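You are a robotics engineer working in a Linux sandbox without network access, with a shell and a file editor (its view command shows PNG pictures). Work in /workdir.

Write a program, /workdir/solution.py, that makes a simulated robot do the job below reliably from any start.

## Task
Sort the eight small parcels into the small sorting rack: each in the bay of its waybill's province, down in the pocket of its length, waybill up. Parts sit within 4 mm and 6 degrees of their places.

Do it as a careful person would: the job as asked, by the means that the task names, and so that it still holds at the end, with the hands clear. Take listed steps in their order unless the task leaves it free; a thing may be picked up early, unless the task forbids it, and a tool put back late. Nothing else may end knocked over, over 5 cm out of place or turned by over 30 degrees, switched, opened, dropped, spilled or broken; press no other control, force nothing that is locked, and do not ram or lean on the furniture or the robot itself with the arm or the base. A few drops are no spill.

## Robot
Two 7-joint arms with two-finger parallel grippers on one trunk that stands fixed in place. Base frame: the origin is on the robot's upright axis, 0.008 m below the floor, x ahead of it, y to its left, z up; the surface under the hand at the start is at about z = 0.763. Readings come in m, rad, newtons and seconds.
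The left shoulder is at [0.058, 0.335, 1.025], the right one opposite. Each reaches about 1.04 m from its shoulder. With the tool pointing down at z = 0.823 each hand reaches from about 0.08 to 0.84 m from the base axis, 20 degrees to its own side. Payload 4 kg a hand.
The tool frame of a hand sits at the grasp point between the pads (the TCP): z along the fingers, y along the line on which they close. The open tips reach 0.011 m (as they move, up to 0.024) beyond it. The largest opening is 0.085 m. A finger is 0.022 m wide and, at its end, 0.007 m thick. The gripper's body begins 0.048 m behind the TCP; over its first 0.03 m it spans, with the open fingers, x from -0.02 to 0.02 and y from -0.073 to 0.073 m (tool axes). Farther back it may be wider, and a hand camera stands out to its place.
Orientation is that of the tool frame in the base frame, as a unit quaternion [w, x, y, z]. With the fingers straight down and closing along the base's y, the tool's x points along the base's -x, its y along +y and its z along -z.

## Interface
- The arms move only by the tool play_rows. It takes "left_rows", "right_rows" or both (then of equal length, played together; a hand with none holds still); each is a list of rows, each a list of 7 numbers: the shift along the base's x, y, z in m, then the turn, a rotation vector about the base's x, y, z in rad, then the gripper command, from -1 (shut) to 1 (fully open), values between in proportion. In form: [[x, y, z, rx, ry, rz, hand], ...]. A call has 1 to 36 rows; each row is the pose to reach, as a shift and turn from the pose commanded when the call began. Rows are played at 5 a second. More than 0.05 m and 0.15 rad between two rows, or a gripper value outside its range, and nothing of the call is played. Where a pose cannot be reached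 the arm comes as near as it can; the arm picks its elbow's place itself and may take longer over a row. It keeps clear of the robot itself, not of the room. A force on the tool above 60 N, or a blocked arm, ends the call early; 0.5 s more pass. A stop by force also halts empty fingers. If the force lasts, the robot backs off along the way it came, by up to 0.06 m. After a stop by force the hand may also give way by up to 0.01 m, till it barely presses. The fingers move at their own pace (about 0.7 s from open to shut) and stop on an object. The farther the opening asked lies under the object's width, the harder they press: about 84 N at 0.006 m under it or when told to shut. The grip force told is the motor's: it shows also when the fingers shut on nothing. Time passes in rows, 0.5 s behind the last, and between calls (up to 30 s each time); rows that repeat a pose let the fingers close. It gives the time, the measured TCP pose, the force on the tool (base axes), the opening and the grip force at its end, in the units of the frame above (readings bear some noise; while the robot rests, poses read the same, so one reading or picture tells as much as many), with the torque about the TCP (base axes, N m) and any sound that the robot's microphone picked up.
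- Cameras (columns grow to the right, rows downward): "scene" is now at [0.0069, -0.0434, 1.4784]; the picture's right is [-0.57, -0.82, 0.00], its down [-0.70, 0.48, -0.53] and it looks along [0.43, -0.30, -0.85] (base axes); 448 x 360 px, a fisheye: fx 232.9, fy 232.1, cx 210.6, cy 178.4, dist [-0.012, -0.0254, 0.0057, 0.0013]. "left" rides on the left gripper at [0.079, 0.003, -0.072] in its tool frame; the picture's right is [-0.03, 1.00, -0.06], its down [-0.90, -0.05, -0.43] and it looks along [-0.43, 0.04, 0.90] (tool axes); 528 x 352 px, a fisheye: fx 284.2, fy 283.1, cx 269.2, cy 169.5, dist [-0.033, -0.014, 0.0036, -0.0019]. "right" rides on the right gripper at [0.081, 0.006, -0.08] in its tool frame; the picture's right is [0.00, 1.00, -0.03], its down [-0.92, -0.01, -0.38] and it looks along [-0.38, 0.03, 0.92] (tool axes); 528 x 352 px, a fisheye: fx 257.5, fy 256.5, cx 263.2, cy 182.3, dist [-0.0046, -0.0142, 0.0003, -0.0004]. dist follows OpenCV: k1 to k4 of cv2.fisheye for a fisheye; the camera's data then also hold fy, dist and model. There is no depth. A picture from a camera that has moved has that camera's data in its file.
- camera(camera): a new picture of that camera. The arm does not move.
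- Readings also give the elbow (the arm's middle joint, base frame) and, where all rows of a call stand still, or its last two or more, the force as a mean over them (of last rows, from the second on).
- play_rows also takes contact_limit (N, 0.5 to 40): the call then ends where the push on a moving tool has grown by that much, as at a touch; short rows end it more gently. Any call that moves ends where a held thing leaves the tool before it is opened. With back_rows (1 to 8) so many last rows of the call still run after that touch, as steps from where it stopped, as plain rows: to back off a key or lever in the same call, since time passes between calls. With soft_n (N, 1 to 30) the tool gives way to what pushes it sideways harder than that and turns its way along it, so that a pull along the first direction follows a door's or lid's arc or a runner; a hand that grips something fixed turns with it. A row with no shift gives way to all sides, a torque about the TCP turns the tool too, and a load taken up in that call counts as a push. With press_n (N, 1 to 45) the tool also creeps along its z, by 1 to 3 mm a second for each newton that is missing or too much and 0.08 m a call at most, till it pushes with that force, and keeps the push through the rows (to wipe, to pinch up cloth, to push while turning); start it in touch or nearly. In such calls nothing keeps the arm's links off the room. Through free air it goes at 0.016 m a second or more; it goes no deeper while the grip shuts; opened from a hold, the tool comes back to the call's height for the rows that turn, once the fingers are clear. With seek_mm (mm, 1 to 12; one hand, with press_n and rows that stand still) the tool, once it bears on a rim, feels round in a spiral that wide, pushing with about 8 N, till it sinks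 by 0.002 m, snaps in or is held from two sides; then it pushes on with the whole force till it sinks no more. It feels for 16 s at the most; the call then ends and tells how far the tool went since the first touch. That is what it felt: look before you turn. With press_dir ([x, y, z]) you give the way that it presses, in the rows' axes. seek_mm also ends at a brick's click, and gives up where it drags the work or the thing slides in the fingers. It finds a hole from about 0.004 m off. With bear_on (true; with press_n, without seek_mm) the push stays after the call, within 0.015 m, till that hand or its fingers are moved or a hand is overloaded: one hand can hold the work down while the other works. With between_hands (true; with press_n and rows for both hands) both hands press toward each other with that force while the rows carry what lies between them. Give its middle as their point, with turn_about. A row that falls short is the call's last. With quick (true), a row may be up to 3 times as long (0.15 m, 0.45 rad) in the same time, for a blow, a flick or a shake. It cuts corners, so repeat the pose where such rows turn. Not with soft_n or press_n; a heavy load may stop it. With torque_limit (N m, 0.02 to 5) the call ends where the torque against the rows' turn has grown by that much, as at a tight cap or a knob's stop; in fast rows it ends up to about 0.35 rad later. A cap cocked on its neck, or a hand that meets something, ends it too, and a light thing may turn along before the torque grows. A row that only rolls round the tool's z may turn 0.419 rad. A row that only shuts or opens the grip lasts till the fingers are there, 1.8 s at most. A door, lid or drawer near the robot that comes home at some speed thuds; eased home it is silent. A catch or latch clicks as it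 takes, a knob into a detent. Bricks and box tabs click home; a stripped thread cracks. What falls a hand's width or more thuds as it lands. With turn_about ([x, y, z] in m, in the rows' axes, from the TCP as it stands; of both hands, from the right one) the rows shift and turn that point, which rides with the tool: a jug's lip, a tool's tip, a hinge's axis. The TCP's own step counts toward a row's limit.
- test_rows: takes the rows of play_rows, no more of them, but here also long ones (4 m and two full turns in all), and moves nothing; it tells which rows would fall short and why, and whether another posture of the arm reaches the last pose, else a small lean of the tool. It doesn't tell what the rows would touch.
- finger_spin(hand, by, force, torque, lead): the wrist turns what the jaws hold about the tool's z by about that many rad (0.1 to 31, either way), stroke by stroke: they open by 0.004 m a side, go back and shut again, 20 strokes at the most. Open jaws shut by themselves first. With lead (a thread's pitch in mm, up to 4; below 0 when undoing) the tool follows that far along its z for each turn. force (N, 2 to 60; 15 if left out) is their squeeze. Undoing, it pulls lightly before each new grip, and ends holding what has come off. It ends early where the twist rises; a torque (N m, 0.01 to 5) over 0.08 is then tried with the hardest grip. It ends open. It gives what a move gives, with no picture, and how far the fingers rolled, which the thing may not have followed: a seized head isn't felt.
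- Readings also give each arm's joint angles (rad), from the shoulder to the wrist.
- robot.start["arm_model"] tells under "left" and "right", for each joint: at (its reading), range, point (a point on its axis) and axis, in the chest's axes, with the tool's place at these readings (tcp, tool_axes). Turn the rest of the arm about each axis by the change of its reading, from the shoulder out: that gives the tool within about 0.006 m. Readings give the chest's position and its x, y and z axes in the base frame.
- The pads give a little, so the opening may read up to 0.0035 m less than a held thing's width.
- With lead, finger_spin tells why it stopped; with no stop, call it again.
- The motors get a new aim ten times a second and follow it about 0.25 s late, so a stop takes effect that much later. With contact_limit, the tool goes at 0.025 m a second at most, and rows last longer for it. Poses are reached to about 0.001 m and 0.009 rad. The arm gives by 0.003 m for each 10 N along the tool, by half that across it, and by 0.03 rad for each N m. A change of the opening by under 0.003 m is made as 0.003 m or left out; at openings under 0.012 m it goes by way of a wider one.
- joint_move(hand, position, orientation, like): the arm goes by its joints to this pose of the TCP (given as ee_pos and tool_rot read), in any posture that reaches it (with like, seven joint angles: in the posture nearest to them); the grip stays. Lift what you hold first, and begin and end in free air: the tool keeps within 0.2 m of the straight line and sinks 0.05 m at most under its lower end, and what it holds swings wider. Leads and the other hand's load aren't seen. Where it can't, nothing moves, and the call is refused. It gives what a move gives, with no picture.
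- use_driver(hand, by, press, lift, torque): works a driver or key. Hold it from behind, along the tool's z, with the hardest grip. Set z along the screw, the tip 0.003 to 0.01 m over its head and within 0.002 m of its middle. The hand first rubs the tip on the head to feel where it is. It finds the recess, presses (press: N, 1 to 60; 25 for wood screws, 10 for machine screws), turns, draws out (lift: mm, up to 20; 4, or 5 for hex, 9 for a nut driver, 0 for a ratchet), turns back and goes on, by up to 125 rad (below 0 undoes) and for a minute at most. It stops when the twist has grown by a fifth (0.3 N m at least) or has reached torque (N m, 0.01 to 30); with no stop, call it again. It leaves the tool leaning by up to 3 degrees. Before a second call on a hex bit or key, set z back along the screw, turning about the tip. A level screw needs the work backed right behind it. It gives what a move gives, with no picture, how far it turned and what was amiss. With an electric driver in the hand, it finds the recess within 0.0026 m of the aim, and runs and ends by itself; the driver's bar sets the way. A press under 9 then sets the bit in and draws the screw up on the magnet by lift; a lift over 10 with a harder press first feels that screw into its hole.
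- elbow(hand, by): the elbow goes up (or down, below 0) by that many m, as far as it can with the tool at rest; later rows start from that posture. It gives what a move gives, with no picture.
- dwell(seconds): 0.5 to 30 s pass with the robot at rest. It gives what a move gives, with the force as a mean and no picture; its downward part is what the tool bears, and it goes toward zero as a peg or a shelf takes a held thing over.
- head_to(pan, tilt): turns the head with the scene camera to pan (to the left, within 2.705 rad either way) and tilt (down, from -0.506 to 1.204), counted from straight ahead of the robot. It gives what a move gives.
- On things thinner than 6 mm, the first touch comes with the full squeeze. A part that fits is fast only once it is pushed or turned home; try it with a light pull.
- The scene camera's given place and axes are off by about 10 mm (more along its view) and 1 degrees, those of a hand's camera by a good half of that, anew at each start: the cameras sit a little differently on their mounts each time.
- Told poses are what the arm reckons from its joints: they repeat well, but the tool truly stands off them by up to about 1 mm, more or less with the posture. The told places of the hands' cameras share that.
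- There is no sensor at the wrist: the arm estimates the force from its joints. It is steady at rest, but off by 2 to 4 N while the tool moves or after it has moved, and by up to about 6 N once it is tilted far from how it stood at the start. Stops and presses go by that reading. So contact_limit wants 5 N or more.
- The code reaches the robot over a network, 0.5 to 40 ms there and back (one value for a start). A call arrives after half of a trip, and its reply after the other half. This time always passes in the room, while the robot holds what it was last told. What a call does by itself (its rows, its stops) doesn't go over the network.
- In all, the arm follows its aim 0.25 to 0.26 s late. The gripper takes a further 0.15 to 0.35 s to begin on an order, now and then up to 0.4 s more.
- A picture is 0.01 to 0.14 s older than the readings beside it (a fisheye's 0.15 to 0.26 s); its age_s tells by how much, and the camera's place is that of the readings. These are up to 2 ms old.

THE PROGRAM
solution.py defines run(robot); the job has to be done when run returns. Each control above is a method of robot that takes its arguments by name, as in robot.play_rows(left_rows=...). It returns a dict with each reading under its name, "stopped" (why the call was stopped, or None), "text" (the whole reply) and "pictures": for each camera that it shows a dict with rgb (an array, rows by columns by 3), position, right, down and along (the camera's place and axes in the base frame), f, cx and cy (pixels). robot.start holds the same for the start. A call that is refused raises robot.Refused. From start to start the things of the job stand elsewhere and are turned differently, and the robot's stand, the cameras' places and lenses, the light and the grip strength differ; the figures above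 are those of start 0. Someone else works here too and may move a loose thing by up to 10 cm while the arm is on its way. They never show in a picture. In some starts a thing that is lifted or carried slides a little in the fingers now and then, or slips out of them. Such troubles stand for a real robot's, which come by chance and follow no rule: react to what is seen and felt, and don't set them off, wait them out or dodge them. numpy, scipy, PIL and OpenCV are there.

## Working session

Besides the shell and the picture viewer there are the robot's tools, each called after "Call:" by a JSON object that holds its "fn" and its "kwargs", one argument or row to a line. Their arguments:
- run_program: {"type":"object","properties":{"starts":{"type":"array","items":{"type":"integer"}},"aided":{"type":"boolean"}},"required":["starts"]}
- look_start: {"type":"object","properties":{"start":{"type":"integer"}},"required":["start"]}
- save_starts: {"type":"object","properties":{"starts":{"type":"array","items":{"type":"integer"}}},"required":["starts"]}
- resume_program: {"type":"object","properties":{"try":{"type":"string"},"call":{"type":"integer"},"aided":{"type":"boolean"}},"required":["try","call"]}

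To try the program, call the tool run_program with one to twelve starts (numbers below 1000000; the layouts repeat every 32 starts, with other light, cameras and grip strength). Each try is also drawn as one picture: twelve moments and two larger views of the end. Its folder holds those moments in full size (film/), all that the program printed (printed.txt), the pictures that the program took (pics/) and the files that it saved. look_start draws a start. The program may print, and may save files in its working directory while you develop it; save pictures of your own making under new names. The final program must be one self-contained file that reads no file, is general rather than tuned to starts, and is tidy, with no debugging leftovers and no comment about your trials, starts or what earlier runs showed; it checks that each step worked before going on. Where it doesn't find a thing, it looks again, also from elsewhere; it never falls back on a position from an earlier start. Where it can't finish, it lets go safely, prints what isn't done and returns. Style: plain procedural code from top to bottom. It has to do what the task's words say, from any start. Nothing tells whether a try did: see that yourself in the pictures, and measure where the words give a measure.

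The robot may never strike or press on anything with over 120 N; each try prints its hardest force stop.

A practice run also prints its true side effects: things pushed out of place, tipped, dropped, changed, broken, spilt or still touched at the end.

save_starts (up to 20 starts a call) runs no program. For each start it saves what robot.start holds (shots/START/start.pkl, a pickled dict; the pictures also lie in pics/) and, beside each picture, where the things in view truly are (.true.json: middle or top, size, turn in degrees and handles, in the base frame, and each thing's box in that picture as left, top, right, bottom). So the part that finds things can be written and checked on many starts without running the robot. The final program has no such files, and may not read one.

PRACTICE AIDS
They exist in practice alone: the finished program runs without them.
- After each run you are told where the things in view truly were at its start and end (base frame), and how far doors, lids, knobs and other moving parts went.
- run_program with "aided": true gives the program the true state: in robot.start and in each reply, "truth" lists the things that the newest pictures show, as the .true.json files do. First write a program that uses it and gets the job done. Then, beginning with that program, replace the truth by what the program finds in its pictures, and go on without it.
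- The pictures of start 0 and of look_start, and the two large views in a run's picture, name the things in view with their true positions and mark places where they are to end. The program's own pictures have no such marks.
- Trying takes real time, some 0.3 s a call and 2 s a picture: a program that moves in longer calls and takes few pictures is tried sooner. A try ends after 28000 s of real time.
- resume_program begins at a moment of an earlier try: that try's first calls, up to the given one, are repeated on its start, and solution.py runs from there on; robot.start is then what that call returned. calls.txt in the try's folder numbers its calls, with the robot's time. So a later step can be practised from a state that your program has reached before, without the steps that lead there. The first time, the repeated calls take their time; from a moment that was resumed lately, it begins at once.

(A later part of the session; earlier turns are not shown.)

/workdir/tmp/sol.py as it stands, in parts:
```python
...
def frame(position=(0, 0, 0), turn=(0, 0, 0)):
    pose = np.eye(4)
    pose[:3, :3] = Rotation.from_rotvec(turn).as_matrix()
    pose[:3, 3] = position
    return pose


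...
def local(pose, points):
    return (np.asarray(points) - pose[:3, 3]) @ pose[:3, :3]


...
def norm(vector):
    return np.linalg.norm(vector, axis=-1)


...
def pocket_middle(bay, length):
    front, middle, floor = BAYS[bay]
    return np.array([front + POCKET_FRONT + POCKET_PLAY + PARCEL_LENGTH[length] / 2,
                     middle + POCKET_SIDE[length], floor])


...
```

Call:
{"fn": "run_program", "kwargs": {
  "starts": [176,177,178,179,180,181,182,183,184,185,186,187]
}}

```text
start 176: the program ran to its end; ended at 438 s after 245 calls; force stops 0; side effects: none; picture: runs/051_start176/film.png
truly, at the start (base frame, m): long small parcel middle [0.717, -0.217, 0.774], turned 87.0 degrees; short small parcel middle [0.712, -0.3, 0.777], turned 129.0 degrees; short small parcel middle [0.581, -0.181, 0.775], turned -52.0 degrees; long small parcel middle [0.691, 0.387, 0.772], turned 84.0 degrees; short small parcel middle [0.703, 0.471, 0.778], turned -47.0 degrees; long small parcel middle [0.543, 0.452, 0.773], turned -178.0 degrees; long small parcel middle [0.585, -0.285, 0.775], turned -89.0 degrees; short small parcel middle [0.542, 0.356, 0.776], turned -85.0 degrees; small sorting rack middle [0.603, 0.084, 0.786], turned -100.0 degrees; green post tray middle [0.659, -0.235, 0.758], turned -103.0 degrees
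truly, at the end (base frame, m): long small parcel middle [0.678, 0.031, 0.824], turned 80.0 degrees; short small parcel middle [0.535, 0.136, 0.786], turned 80.0 degrees; short small parcel middle [0.678, 0.11, 0.825], turned -101.0 degrees; long small parcel middle [0.536, 0.057, 0.781], turned 79.0 degrees; short small parcel middle [0.508, -0.011, 0.787], turned -100.0 degrees; long small parcel middle [0.704, 0.179, 0.824], turned 80.0 degrees; long small parcel middle [0.563, 0.205, 0.784], turned -100.0 degrees; short small parcel middle [0.652, -0.038, 0.826], turned -100.0 degrees; grey post tray middle [0.622, 0.416, 0.758], turned -82.0 degrees; green post tray middle [0.659, -0.235, 0.758], turned -103.0 degrees
All eight parcels are in their pockets.

start 177: the program ran to its end; ended at 426 s after 255 calls; force stops 0; side effects: none; picture: runs/051_start177/film.png
truly, at the start (base frame, m): long small parcel middle [0.702, 0.177, 0.767], turned 97.0 degrees; short small parcel middle [0.699, 0.271, 0.77], turned 137.0 degrees; short small parcel middle [0.564, 0.159, 0.768], turned -96.0 degrees; long small parcel middle [0.584, -0.426, 0.765], turned -100.0 degrees; short small parcel middle [0.698, -0.437, 0.771], turned -116.0 degrees; long small parcel middle [0.567, 0.248, 0.766], turned 100.0 degrees; long small parcel middle [0.724, -0.364, 0.768], turned 50.0 degrees; short small parcel middle [0.568, -0.334, 0.769], turned -106.0 degrees; green post tray middle [0.643, -0.399, 0.752], turned -96.0 degrees; grey post tray middle [0.648, 0.211, 0.752], turned -83.0 degrees; small sorting rack middle [0.669, -0.094, 0.779], turned -93.0 degrees
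truly, at the end (base frame, m): long small parcel middle [0.751, -0.137, 0.818], turned 87.0 degrees; short small parcel middle [0.595, -0.052, 0.779], turned 87.0 degrees; short small parcel middle [0.74, -0.059, 0.819], turned -93.0 degrees; long small parcel middle [0.606, -0.13, 0.775], turned -93.0 degrees; short small parcel middle [0.589, -0.201, 0.78], turned -93.0 degrees; long small parcel middle [0.757, 0.013, 0.817], turned 87.0 degrees; long small parcel middle [0.613, 0.02, 0.778], turned 87.0 degrees; short small parcel middle [0.734, -0.209, 0.82], turned -93.0 degrees; green post tray middle [0.643, -0.399, 0.752], turned -96.0 degrees; grey post tray middle [0.648, 0.211, 0.752], turned -83.0 degrees
All eight parcels are in their pockets.

start 178: the program ran to its end; ended at 453 s after 256 calls; force stops 0; side effects: none; picture: runs/051_start178/film.png
truly, at the start (base frame, m): long small parcel middle [0.505, -0.466, 0.779], turned 95.0 degrees; short small parcel middle [0.52, -0.361, 0.782], turned 64.0 degrees; short small parcel middle [0.614, -0.542, 0.78], turned 76.0 degrees; long small parcel middle [0.641, -0.449, 0.777], turned 52.0 degrees; short small parcel middle [0.569, 0.175, 0.783], turned 167.0 degrees; long small parcel middle [0.701, 0.136, 0.778], turned -102.0 degrees; long small parcel middle [0.558, 0.275, 0.78], turned 104.0 degrees; short small parcel middle [0.712, 0.253, 0.781], turned 145.0 degrees; green post tray middle [0.58, -0.45, 0.761], turned -118.0 degrees; small sorting rack middle [0.617, -0.102, 0.792], turned -96.0 degrees; grey post tray middle [0.633, 0.215, 0.761], turned -97.0 degrees
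truly, at the end (base frame, m): long small parcel middle [0.703, -0.153, 0.834], turned 84.0 degrees; short small parcel middle [0.541, -0.052, 0.792], turned 84.0 degrees; short small parcel middle [0.697, -0.068, 0.835], turned 84.0 degrees; long small parcel middle [0.547, -0.137, 0.787], turned 84.0 degrees; short small parcel middle [0.524, -0.214, 0.793], turned 84.0 degrees; long small parcel middle [0.72, 0.009, 0.833], turned -96.0 degrees; long small parcel middle [0.562, 0.025, 0.79], turned 84.0 degrees; short small parcel middle [0.68, -0.231, 0.836], turned 84.0 degrees; green post tray middle [0.58, -0.45, 0.761], turned -118.0 degrees; grey post tray middle [0.633, 0.215, 0.761], turned -97.0 degrees
All eight parcels are in their pockets.

start 179: the program ran to its end; ended at 424 s after 236 calls; force stops 0; side effects: none; picture: runs/051_start179/film.png
truly, at the start (base frame, m): long small parcel middle [0.455, -0.457, 0.773], turned -116.0 degrees; short small parcel middle [0.65, 0.106, 0.776], turned 90.0 degrees; short small parcel middle [0.462, -0.558, 0.774], turned 77.0 degrees; long small parcel middle [0.49, 0.105, 0.771], turned -81.0 degrees; short small parcel middle [0.615, -0.451, 0.777], turned 128.0 degrees; long small parcel middle [0.604, -0.54, 0.772], turned 119.0 degrees; long small parcel middle [0.675, 0.186, 0.774], turned 94.0 degrees; short small parcel middle [0.499, 0.21, 0.775], turned 4.0 degrees; grey post tray middle [0.524, -0.5, 0.756], turned -86.0 degrees; small sorting rack middle [0.537, -0.149, 0.787], turned -90.0 degrees; green post tray middle [0.582, 0.152, 0.756], turned -94.0 degrees
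truly, at the end (base frame, m): long small parcel middle [0.628, -0.191, 0.828], turned -90.0 degrees; short small parcel middle [0.454, -0.107, 0.787], turned 91.0 degrees; short small parcel middle [0.613, -0.106, 0.829], turned 90.0 degrees; long small parcel middle [0.47, -0.191, 0.781], turned -90.0 degrees; short small parcel middle [0.456, -0.27, 0.788], turned 90.0 degrees; long small parcel middle [0.627, -0.027, 0.827], turned 91.0 degrees; long small parcel middle [0.468, -0.027, 0.785], turned 90.0 degrees; short small parcel middle [0.613, -0.271, 0.831], turned -89.0 degrees; grey post tray middle [0.524, -0.5, 0.756], turned -86.0 degrees; green post tray middle [0.582, 0.152, 0.756], turned -94.0 degrees
All eight parcels are in their pockets.

start 180: the program ran to its end; ended at 433 s after 241 calls; force stops 0; side effects: none; picture: runs/051_start180/film.png
truly, at the start (base frame, m): long small parcel middle [0.698, -0.368, 0.776], turned 112.0 degrees; short small parcel middle [0.599, 0.386, 0.779], turned 149.0 degrees; short small parcel middle [0.551, -0.382, 0.777], turned 2.0 degrees; long small parcel middle [0.592, 0.289, 0.774], turned -95.0 degrees; short small parcel middle [0.713, 0.29, 0.78], turned 61.0 degrees; long small parcel middle [0.563, -0.268, 0.775], turned -94.0 degrees; long small parcel middle [0.727, 0.384, 0.777], turned 75.0 degrees; short small parcel middle [0.7, -0.271, 0.778], turned -176.0 degrees; green post tray middle [0.658, 0.334, 0.76], turned 85.0 degrees; small sorting rack middle [0.642, 0.03, 0.789], turned -93.0 degrees; grey post tray middle [0.644, -0.323, 0.76], turned 92.0 degrees
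truly, at the end (base frame, m): long small parcel middle [0.726, -0.014, 0.83], turned 87.0 degrees; short small parcel middle [0.565, 0.074, 0.789], turned 87.0 degrees; short small parcel middle [0.718, 0.068, 0.831], turned 87.0 degrees; long small parcel middle [0.576, -0.006, 0.784], turned -93.0 degrees; short small parcel middle [0.557, -0.083, 0.79], turned 87.0 degrees; long small parcel middle [0.736, 0.143, 0.829], turned -93.0 degrees; long small parcel middle [0.583, 0.15, 0.787], turned 87.0 degrees; short small parcel middle [0.709, -0.09, 0.832], turned 87.0 degrees; grey post tray middle [0.644, -0.323, 0.76], turned 92.0 degrees; green post tray middle [0.658, 0.334, 0.76], turned 85.0 degrees
All eight parcels are in their pockets.

start 181: the program ran to its end; ended at 449 s after 250 calls; force stops 0; side effects: none; picture: runs/051_start181/film.png
truly, at the start (base frame, m): long small parcel middle [0.697, -0.419, 0.778], turned 134.0 degrees; short small parcel middle [0.781, 0.246, 0.78], turned -99.0 degrees; short small parcel middle [0.539, -0.379, 0.779], turned 96.0 degrees; long small parcel middle [0.618, 0.288, 0.776], turned -11.0 degrees; short small parcel middle [0.632, 0.381, 0.781], turned 76.0 degrees; long small parcel middle [0.803, 0.364, 0.777], turned 166.0 degrees; long small parcel middle [0.564, -0.29, 0.779], turned -78.0 degrees; short small parcel middle [0.692, -0.31, 0.779], turned 146.0 degrees; small sorting rack middle [0.611, -0.019, 0.79], turned -89.0 degrees; grey post tray middle [0.628, -0.361, 0.761], turned 84.0 degrees; green post tray middle [0.708, 0.323, 0.761], turned 82.0 degrees
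truly, at the end (base frame, m): long small parcel middle [0.696, -0.056, 0.829], turned 91.0 degrees; short small parcel middle [0.533, 0.019, 0.79], turned -89.0 degrees; short small parcel middle [0.68, 0.022, 0.83], turned 91.0 degrees; long small parcel middle [0.55, -0.059, 0.785], turned -88.0 degrees; short small parcel middle [0.537, -0.133, 0.791], turned 92.0 degrees; long small parcel middle [0.693, 0.097, 0.828], turned 92.0 degrees; long small parcel middle [0.546, 0.094, 0.788], turned -89.0 degrees; short small parcel middle [0.684, -0.129, 0.831], turned 92.0 degrees; grey post tray middle [0.628, -0.361, 0.761], turned 84.0 degrees; green post tray middle [0.708, 0.323, 0.761], turned 82.0 degrees
All eight parcels are in their pockets.

start 182: the program ran to its end; ended at 459 s after 270 calls; force stops 0; side effects: none; picture: runs/051_start182/film.png
truly, at the start (base frame, m): long small parcel middle [0.488, 0.358, 0.782], turned -103.0 degrees; short small parcel middle [0.684, -0.236, 0.785], turned -140.0 degrees; short small parcel middle [0.551, -0.332, 0.783], turned 87.0 degrees; long small parcel middle [0.692, -0.33, 0.78], turned 114.0 degrees; short small parcel middle [0.5, 0.473, 0.786], turned 106.0 degrees; long small parcel middle [0.535, -0.224, 0.781], turned -1.0 degrees; long small parcel middle [0.645, 0.444, 0.783], turned -75.0 degrees; short small parcel middle [0.619, 0.343, 0.784], turned 119.0 degrees; green post tray middle [0.551, 0.404, 0.765], turned -102.0 degrees; small sorting rack middle [0.56, 0.068, 0.795], turned -92.0 degrees
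truly, at the end (base frame, m): long small parcel middle [0.648, 0.024, 0.835], turned -92.0 degrees; short small parcel middle [0.482, 0.112, 0.795], turned -92.0 degrees; short small parcel middle [0.636, 0.106, 0.836], turned 88.0 degrees; long small parcel middle [0.494, 0.029, 0.79], turned 88.0 degrees; short small parcel middle [0.474, -0.047, 0.796], turned 88.0 degrees; long small parcel middle [0.654, 0.183, 0.834], turned -91.0 degrees; long small parcel middle [0.499, 0.188, 0.793], turned -92.0 degrees; short small parcel middle [0.631, -0.053, 0.837], turned 88.0 degrees; green post tray middle [0.551, 0.404, 0.765], turned -102.0 degrees; grey post tray middle [0.615, -0.273, 0.765], turned -89.0 degrees
All eight parcels are in their pockets.

start 183: the program ran to its end; ended at 410 s after 229 calls; force stops 0; side effects: none; picture: runs/051_start183/film.png
truly, at the start (base frame, m): long small parcel middle [0.574, 0.27, 0.784], turned 96.0 degrees; short small parcel middle [0.53, -0.313, 0.787], turned -64.0 degrees; short small parcel middle [0.679, -0.418, 0.785], turned 147.0 degrees; long small parcel middle [0.667, -0.328, 0.782], turned -91.0 degrees; short small parcel middle [0.542, 0.188, 0.788], turned -78.0 degrees; long small parcel middle [0.521, -0.411, 0.783], turned 94.0 degrees; long small parcel middle [0.684, 0.169, 0.785], turned -93.0 degrees; short small parcel middle [0.689, 0.282, 0.786], turned -146.0 degrees; small sorting rack middle [0.573, -0.081, 0.796], turned -90.0 degrees; grey post tray middle [0.635, 0.227, 0.767], turned -93.0 degrees
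truly, at the end (base frame, m): long small parcel middle [0.661, -0.121, 0.837], turned 91.0 degrees; short small parcel middle [0.495, -0.04, 0.796], turned -90.0 degrees; short small parcel middle [0.648, -0.039, 0.838], turned 91.0 degrees; long small parcel middle [0.51, -0.121, 0.791], turned -90.0 degrees; short small parcel middle [0.495, -0.198, 0.797], turned -90.0 degrees; long small parcel middle [0.66, 0.038, 0.836], turned 90.0 degrees; long small parcel middle [0.509, 0.036, 0.794], turned -90.0 degrees; short small parcel middle [0.647, -0.198, 0.839], turned -90.0 degrees; green post tray middle [0.591, -0.375, 0.767], turned -91.0 degrees; grey post tray middle [0.635, 0.227, 0.767], turned -93.0 degrees
All eight parcels are in their pockets.

start 184: the program ran to its end; ended at 523 s after 279 calls; force stops 0; side effects: none; picture: runs/051_start184/film.png
truly, at the start (base frame, m): long small parcel middle [0.558, -0.424, 0.775], turned -36.0 degrees; short small parcel middle [0.516, 0.272, 0.778], turned -131.0 degrees; short small parcel middle [0.672, -0.415, 0.776], turned -35.0 degrees; long small parcel middle [0.665, 0.293, 0.773], turned 61.0 degrees; short small parcel middle [0.674, 0.194, 0.779], turned 150.0 degrees; long small parcel middle [0.536, 0.163, 0.774], turned 111.0 degrees; long small parcel middle [0.696, -0.505, 0.776], turned 151.0 degrees; short small parcel middle [0.524, -0.534, 0.777], turned 91.0 degrees; grey post tray middle [0.617, -0.468, 0.759], turned 99.0 degrees; small sorting rack middle [0.603, -0.09, 0.787], turned -82.0 degrees; green post tray middle [0.614, 0.235, 0.759], turned 102.0 degrees
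truly, at the end (base frame, m): long small parcel middle [0.693, -0.118, 0.827], turned -82.0 degrees; short small parcel middle [0.522, -0.062, 0.787], turned -82.0 degrees; short small parcel middle [0.669, -0.04, 0.828], turned -82.0 degrees; long small parcel middle [0.546, -0.138, 0.782], turned 98.0 degrees; short small parcel middle [0.543, -0.214, 0.788], turned 99.0 degrees; long small parcel middle [0.672, 0.036, 0.826], turned 98.0 degrees; long small parcel middle [0.524, 0.014, 0.785], turned 98.0 degrees; short small parcel middle [0.69, -0.193, 0.829], turned 98.0 degrees; grey post tray middle [0.617, -0.468, 0.759], turned 99.0 degrees; green post tray middle [0.614, 0.235, 0.759], turned 102.0 degrees
All eight parcels are in their pockets.

start 185: the program ran to its end; ended at 422 s after 236 calls; force stops 0; side effects: none; picture: runs/051_start185/film.png
truly, at the start (base frame, m): long small parcel middle [0.632, -0.444, 0.769], turned -74.0 degrees; short small parcel middle [0.76, 0.271, 0.772], turned 85.0 degrees; short small parcel middle [0.638, -0.344, 0.77], turned -86.0 degrees; long small parcel middle [0.766, 0.186, 0.767], turned 85.0 degrees; short small parcel middle [0.782, -0.447, 0.773], turned 89.0 degrees; long small parcel middle [0.633, 0.298, 0.768], turned 95.0 degrees; long small parcel middle [0.764, -0.372, 0.77], turned -79.0 degrees; short small parcel middle [0.624, 0.202, 0.771], turned -128.0 degrees; green post tray middle [0.694, -0.412, 0.751], turned -88.0 degrees; small sorting rack middle [0.639, -0.059, 0.783], turned -95.0 degrees
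truly, at the end (base frame, m): long small parcel middle [0.728, -0.11, 0.825], turned -96.0 degrees; short small parcel middle [0.561, -0.01, 0.783], turned 85.0 degrees; short small parcel middle [0.72, -0.024, 0.826], turned -95.0 degrees; long small parcel middle [0.569, -0.095, 0.778], turned 84.0 degrees; short small parcel middle [0.546, -0.172, 0.784], turned 85.0 degrees; long small parcel middle [0.742, 0.053, 0.824], turned 84.0 degrees; long small parcel middle [0.583, 0.069, 0.781], turned -96.0 degrees; short small parcel middle [0.705, -0.188, 0.827], turned -95.0 degrees; green post tray middle [0.694, -0.412, 0.751], turned -88.0 degrees
All eight parcels are in their pockets.

start 186: the program ran to its end; ended at 428 s after 247 calls; force stops 0; side effects: none; picture: runs/051_start186/film.png
truly, at the start (base frame, m): long small parcel middle [0.594, -0.289, 0.781], turned 92.0 degrees; short small parcel middle [0.699, 0.513, 0.784], turned -17.0 degrees; short small parcel middle [0.723, -0.274, 0.782], turned 33.0 degrees; long small parcel middle [0.726, 0.423, 0.778], turned 126.0 degrees; short small parcel middle [0.593, -0.191, 0.785], turned -171.0 degrees; long small parcel middle [0.727, -0.18, 0.779], turned 92.0 degrees; long small parcel middle [0.53, 0.449, 0.782], turned 122.0 degrees; short small parcel middle [0.609, 0.362, 0.783], turned 20.0 degrees; small sorting rack middle [0.657, 0.075, 0.794], turned -86.0 degrees; grey post tray middle [0.64, 0.436, 0.763], turned -58.0 degrees; green post tray middle [0.661, -0.232, 0.763], turned -85.0 degrees
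truly, at the end (base frame, m): long small parcel middle [0.75, 0.039, 0.836], turned 94.0 degrees; short small parcel middle [0.571, 0.112, 0.794], turned -86.0 degrees; short small parcel middle [0.73, 0.122, 0.837], turned 94.0 degrees; long small parcel middle [0.593, 0.028, 0.789], turned 94.0 degrees; short small parcel middle [0.583, -0.052, 0.795], turned 94.0 degrees; long small parcel middle [0.741, 0.202, 0.835], turned 94.0 degrees; long small parcel middle [0.583, 0.193, 0.792], turned 94.0 degrees; short small parcel middle [0.741, -0.042, 0.838], turned 94.0 degrees; grey post tray middle [0.64, 0.436, 0.763], turned -58.0 degrees; green post tray middle [0.661, -0.232, 0.763], turned -85.0 degrees
All eight parcels are in their pockets.

start 187: the program ran to its end; ended at 442 s after 254 calls; force stops 0; side effects: none; picture: runs/051_start187/film.png
truly, at the start (base frame, m): long small parcel middle [0.514, 0.393, 0.77], turned 102.0 degrees; short small parcel middle [0.657, 0.375, 0.773], turned 54.0 degrees; short small parcel middle [0.543, -0.314, 0.771], turned 49.0 degrees; long small parcel middle [0.585, -0.407, 0.768], turned 100.0 degrees; short small parcel middle [0.536, 0.304, 0.774], turned 92.0 degrees; long small parcel middle [0.679, 0.284, 0.769], turned 77.0 degrees; long small parcel middle [0.661, -0.239, 0.771], turned -67.0 degrees; short small parcel middle [0.695, -0.331, 0.772], turned -97.0 degrees; small sorting rack middle [0.6, 0.035, 0.784], turned -86.0 degrees; grey post tray middle [0.6, 0.339, 0.752], turned -90.0 degrees; green post tray middle [0.63, -0.32, 0.752], turned -62.0 degrees
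truly, at the end (base frame, m): long small parcel middle [0.696, 0.0, 0.827], turned 94.0 degrees; short small parcel middle [0.513, 0.073, 0.784], turned 94.0 degrees; short small parcel middle [0.675, 0.085, 0.828], turned 94.0 degrees; long small parcel middle [0.536, -0.013, 0.779], turned 94.0 degrees; short small parcel middle [0.527, -0.095, 0.785], turned 94.0 degrees; long small parcel middle [0.685, 0.168, 0.826], turned 94.0 degrees; long small parcel middle [0.523, 0.155, 0.782], turned -86.0 degrees; short small parcel middle [0.687, -0.083, 0.829], turned -86.0 degrees; grey post tray middle [0.6, 0.339, 0.752], turned -90.0 degrees; green post tray middle [0.63, -0.32, 0.752], turned -62.0 degrees
All eight parcels are in their pockets.
```

View /workdir/runs/051_start184/film.png

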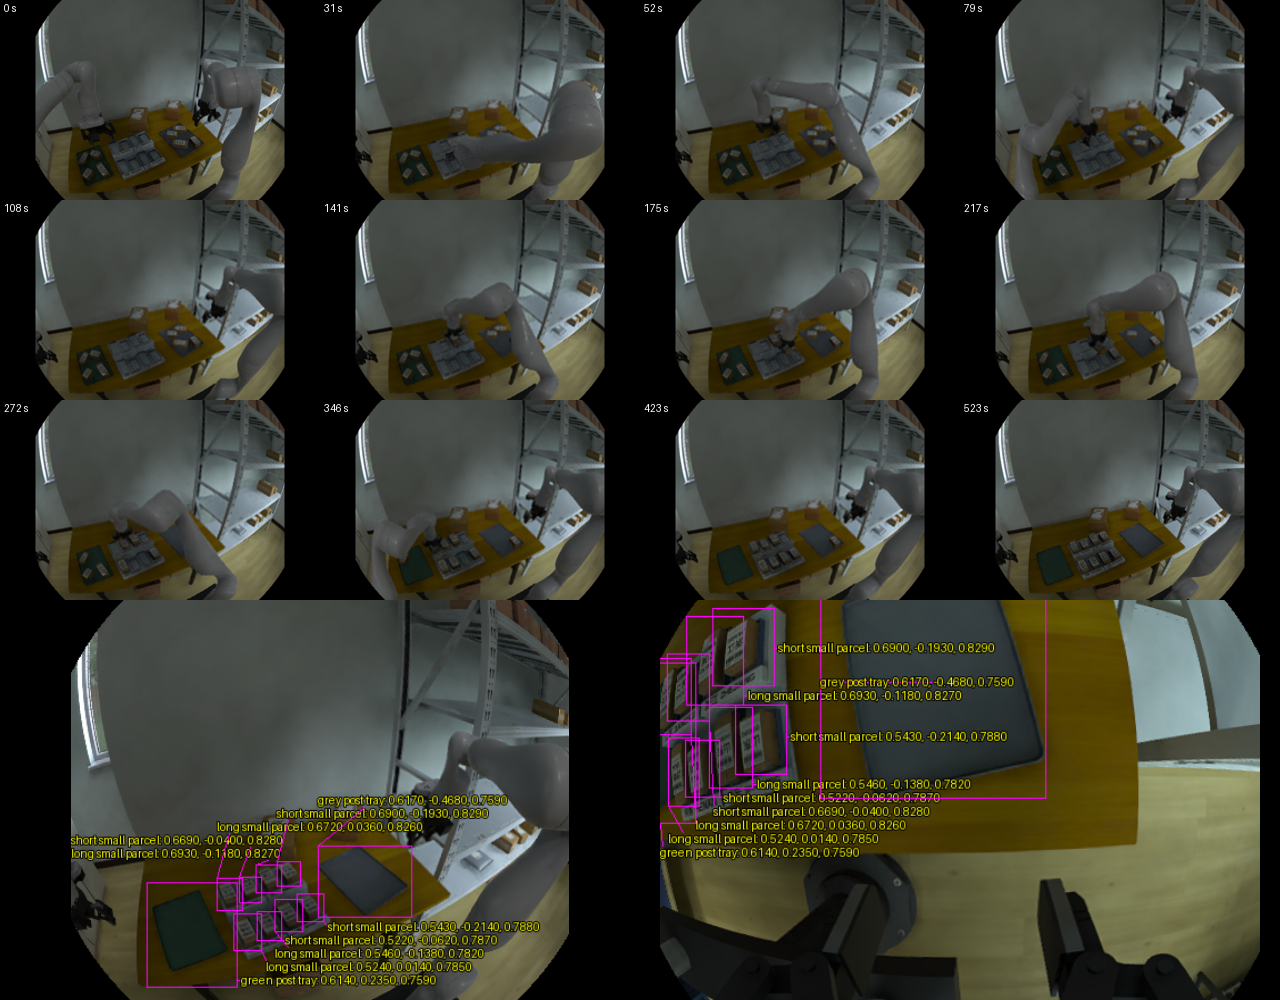

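```bash
cd /workdir && ls runs/051_start184 runs/051_start184/film && ls runs/051_start184/pics | tail -5 && cat runs/051_start184/printed.txt | cut -c1-300 && grep -il -E "thud|left the tool|leaves" runs/051_start*/calls.txt; head -c 1200 runs/051_start184/calls.txt
```

```text
runs/051_start184:
calls.txt
film
film.png
pics
printed.txt
solution.py

runs/051_start184/film:
00_0s.png
01_31s.png
02_52s.png
03_79s.png
04_108s.png
05_141s.png
06_175s.png
07_217s.png
08_272s.png
09_346s.png
10_423s.png
11_523s.png
313_right.png
316_right.json
316_right.png
318_right.json
318_right.png
All eight parcels are in their pockets.
1 1.2 s play_rows
2 7.0 s play_rows
3 10.3 s play_rows
4 11.0 s play_rows
5 16.7 s play_rows
6 20.1 s play_rows
7 23.6 s play_rows
8 23.6 s camera
9 27.9 s play_rows
10 27.9 s camera
11 30.5 s play_rows
12 30.5 s camera
13 33.4 s play_rows
14 33.4 s camera
15 37.9 s play_rows
16 37.9 s camera
17 44.5 s play_rows
18 46.4 s play_rows
19 46.5 s camera
20 51.8 s play_rows
21 51.8 s camera
22 58.8 s play_rows
23 61.1 s play_rows
24 65.5 s play_rows
25 65.5 s camera
26 69.1 s play_rows
27 69.1 s camera
28 72.9 s play_rows
29 72.9 s camera
30 78.5 s play_rows
31 78.5 s camera
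32 86.2 s play_rows
33 88.2 s play_rows
34 88.2 s camera
35 94.4 s play_rows
36 94.4 s camera
37 102.7 s play_rows
38 105.0 s play_rows
39 105.0 s camera
40 108.3 s play_rows
41 110.6 s play_rows
42 110.6 s camera
43 115.9 s play_rows
44 115.9 s camera
45 119.8 s play_rows
46 119.8 s camera
47 124.5 s play_rows
48 124.5 s camera
49 127.3 s play_rows
50 128.5 s play_rows
51 129.6 s play_rows
52 130.7 s play_rows
53 130.7 s camera
54 130.8 s camera
55 132.6 s play_rows
56 132.6 s camera
57 137.8 s play_rows
58 137.8 s camera
59 139.3 s play_rows
60 140.8 s play_rows
61 140.8 s camera
62 143.0 s play_rows
63 143.0 s cam
```

```bash
cd /workdir/tmp && cat > m51.py <<'E'
import numpy as np, sol
D={
176:((.603,.084,-100),"L .678 .031 .824 80;S .535 .136 .786 80;S .678 .11 .825 -101;L .536 .057 .781 79;S .508 -.011 .787 -100;L .704 .179 .824 80;L .563 .205 .784 -100;S .652 -.038 .826 -100",[.774,.777,.775,.772,.778,.773,.775,.776]),
177:((.669,-.094,-93),"L .751 -.137 .818 87;S .595 -.052 .779 87;S .74 -.059 .819 -93;L .606 -.13 .775 -93;S .589 -.201 .78 -93;L .757 .013 .817 87;L .613 .02 .778 87;S .734 -.209 .82 -93",[.767,.77,.768,.765,.771,.766,.768,.769]),
178:((.617,-.102,-96),"L .703 -.153 .834 84;S .541 -.052 .792 84;S .697 -.068 .835 84;L .547 -.137 .787 84;S .524 -.214 .793 84;L .72 .009 .833 -96;L .562 .025 .79 84;S .68 -.231 .836 84",[.779,.782,.78,.777,.783,.778,.78,.781]),
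179:((.537,-.149,-90),"L .628 -.191 .828 -90;S .454 -.107 .787 91;S .613 -.106 .829 90;L .47 -.191 .781 -90;S .456 -.27 .788 90;L .627 -.027 .827 91;L .468 -.027 .785 90;S .613 -.271 .831 -89",[.773,.776,.774,.771,.777,.772,.774,.775]),
180:((.642,.03,-93),"L .726 -.014 .83 87;S .565 .074 .789 87;S .718 .068 .831 87;L .576 -.006 .784 -93;S .557 -.083 .79 87;L .736 .143 .829 -93;L .583 .15 .787 87;S .709 -.09 .832 87",[.776,.779,.777,.774,.78,.775,.777,.778]),
181:((.611,-.019,-89),"L .696 -.056 .829 91;S .533 .019 .79 -89;S .68 .022 .83 91;L .55 -.059 .785 -88;S .537 -.133 .791 92;L .693 .097 .828 92;L .546 .094 .788 -89;S .684 -.129 .831 92",[.778,.78,.779,.776,.781,.777,.779,.779]),
182:((.56,.068,-92),"L .648 .024 .835 -92;S .482 .112 .795 -92;S .636 .106 .836 88;L .494 .029 .79 88;S .474 -.047 .796 88;L .654 .183 .834 -91;L .499 .188 .793 -92;S .631 -.053 .837 88",[.782,.785,.783,.78,.786,.781,.783,.784]),
183:((.573,-.081,-90),"L .661 -.121 .837 91;S .495 -.04 .796 -90;S .648 -.039 .838 91;L .51 -.121 .791 -90;S .495 -.198 .797 -90;L .66 .038 .836 90;L .509 .036 .794 -90;S .647 -.198 .839 -90",[.784,.787,.785,.782,.788,.783,.785,.786]),
184:((.603,-.09,-82),"L .693 -.118 .827 -82;S .522 -.062 .787 -82;S .669 -.04 .828 -82;L .546 -.138 .782 98;S .543 -.214 .788 99;L .672 .036 .826 98;L .524 .014 .785 98;S .69 -.193 .829 98",[.775,.778,.776,.773,.779,.774,.776,.777]),
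185:((.639,-.059,-95),"L .728 -.11 .825 -96;S .561 -.01 .783 85;S .72 -.024 .826 -95;L .569 -.095 .778 84;S .546 -.172 .784 85;L .742 .053 .824 84;L .583 .069 .781 -96;S .705 -.188 .827 -95",[.769,.772,.77,.767,.773,.768,.77,.771]),
186:((.657,.075,-86),"L .75 .039 .836 94;S .571 .112 .794 -86;S .73 .122 .837 94;L .593 .028 .789 94;S .583 -.052 .795 94;L .741 .202 .835 94;L .583 .193 .792 94;S .741 -.042 .838 94",[.781,.784,.782,.778,.785,.779,.782,.783]),
187:((.6,.035,-86),"L .696 0 .827 94;S .513 .073 .784 94;S .675 .085 .828 94;L .536 -.013 .779 94;S .527 -.095 .785 94;L .685 .168 .826 94;L .523 .155 .782 -86;S .687 -.083 .829 -86",[.77,.773,.771,.768,.774,.769,.771,.772]),
}
for s,(r,t,z0) in D.items():
    rack=sol.frame((r[0],r[1],0),(0,0,np.radians(r[2]+90)))
    P=[p.split() for p in t.split(';')]
    X=np.array([[float(v) for v in p[1:]] for p in P]); L=sol.local(rack,X[:,:3])
    ln=['long' if p[0]=='L' else 'short' for p in P]
    b=[min(range(4),key=lambda k:np.linalg.norm(sol.pocket_middle(k,l)[:2]-x[:2])) for l,x in zip(ln,L)]
    M=np.array([sol.pocket_middle(k,l) for k,l in zip(b,ln)])
    sc=(M[:,:2]*L[:,:2]).sum()/(M[:,:2]**2).sum()
    e=np.linalg.norm(L[:,:2]-sc*M[:,:2],axis=1)
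    dz=X[:,2]-np.array(z0)-sc*(M[:,2]+sol.RIM-sol.POCKET_DEPTH-sol.TRAY_FLOOR)
    da=(X[:,3]-r[2]+90)%180-90
    print(s,b,'scale %.3f max xy %.1f mm, dz %.1f..%.1f mm, turn %.0f deg'%(sc,e.max()*1e3,dz.min()*1e3,dz.max()*1e3,abs(da).max()))
E
python3 m51.py
python3 - <<'E'
import glob, json, numpy as np, cv2
tiles=[]
for s in (176,179,182,185):
    fs=sorted(glob.glob(f'/workdir/runs/051_start{s}/pics/*.png'))
    fs=[f for f in fs if 'scene' not in f]
    im=cv2.imread(fs[-1]); 
    im=cv2.resize(im[10:290,94:434],None,fx=2.4,fy=2.4,interpolation=cv2.INTER_CUBIC)
    im=np.clip(im*(230/np.percentile(im,99.5)),0,255).astype(np.uint8)
    cv2.putText(im,str(s),(5,25),0,0.8,(0,0,255),2); tiles.append(im)
cv2.imwrite('/workdir/tmp/a.png',np.vstack([np.hstack(tiles[:2]),np.hstack(tiles[2:])]))
E
```

```text
176 [3, 0, 2, 1, 1, 2, 0, 3] scale 0.934 max xy 3.0 mm, dz -0.4..0.6 mm, turn 1 deg
177 [3, 0, 2, 1, 1, 2, 0, 3] scale 0.934 max xy 2.1 mm, dz -0.3..0.7 mm, turn 0 deg
178 [3, 0, 2, 1, 1, 2, 0, 3] scale 1.015 max xy 2.4 mm, dz -0.2..0.2 mm, turn 0 deg
179 [3, 0, 2, 1, 1, 2, 0, 3] scale 1.021 max xy 3.1 mm, dz -0.2..0.9 mm, turn 1 deg
180 [3, 0, 2, 1, 1, 2, 0, 3] scale 0.981 max xy 2.6 mm, dz 0.2..1.0 mm, turn 0 deg
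181 [3, 0, 2, 1, 1, 2, 0, 3] scale 0.948 max xy 2.3 mm, dz -0.5..0.8 mm, turn 1 deg
182 [3, 0, 2, 1, 1, 2, 0, 3] scale 0.995 max xy 2.8 mm, dz -0.7..0.0 mm, turn 1 deg
183 [3, 0, 2, 1, 1, 2, 0, 3] scale 0.983 max xy 2.6 mm, dz -0.8..-0.1 mm, turn 1 deg
184 [3, 0, 2, 1, 1, 2, 0, 3] scale 0.960 max xy 1.8 mm, dz -0.6..0.2 mm, turn 1 deg
185 [3, 0, 2, 1, 1, 2, 0, 3] scale 1.025 max xy 1.9 mm, dz 0.6..0.7 mm, turn 1 deg
186 [3, 0, 2, 1, 1, 2, 0, 3] scale 1.022 max xy 2.2 mm, dz -0.2..0.8 mm, turn 0 deg
187 [3, 0, 2, 1, 1, 2, 0, 3] scale 1.046 max xy 2.1 mm, dz 0.5..0.5 mm, turn 0 deg
```

View /workdir/tmp/a.png

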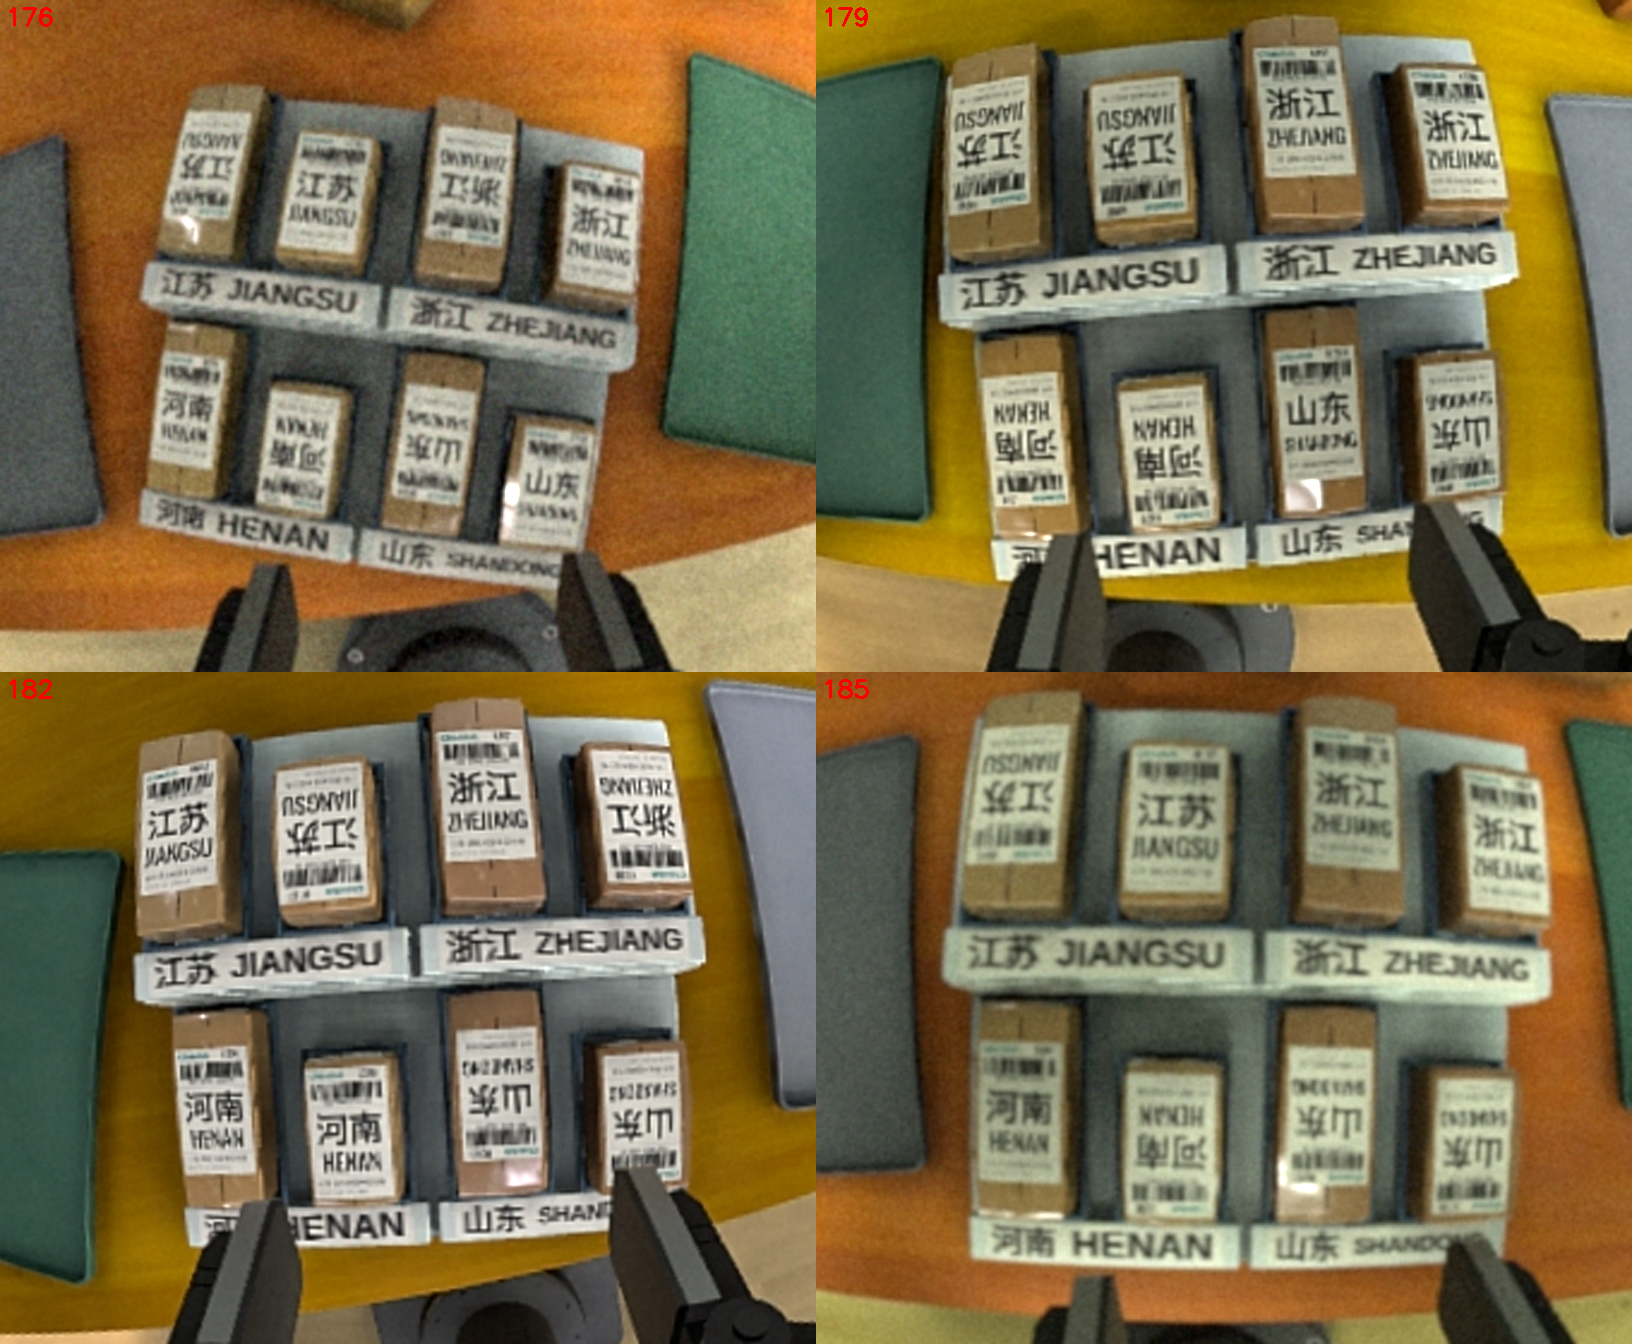

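```bash
cd /workdir && cmp solution.py runs/051_start176/solution.py && cp solution.py bak/clean_051.py && echo same && df -h /workdir | tail -1
```

```text
same
/dev/vda        252G   12G   71G  14% /
```

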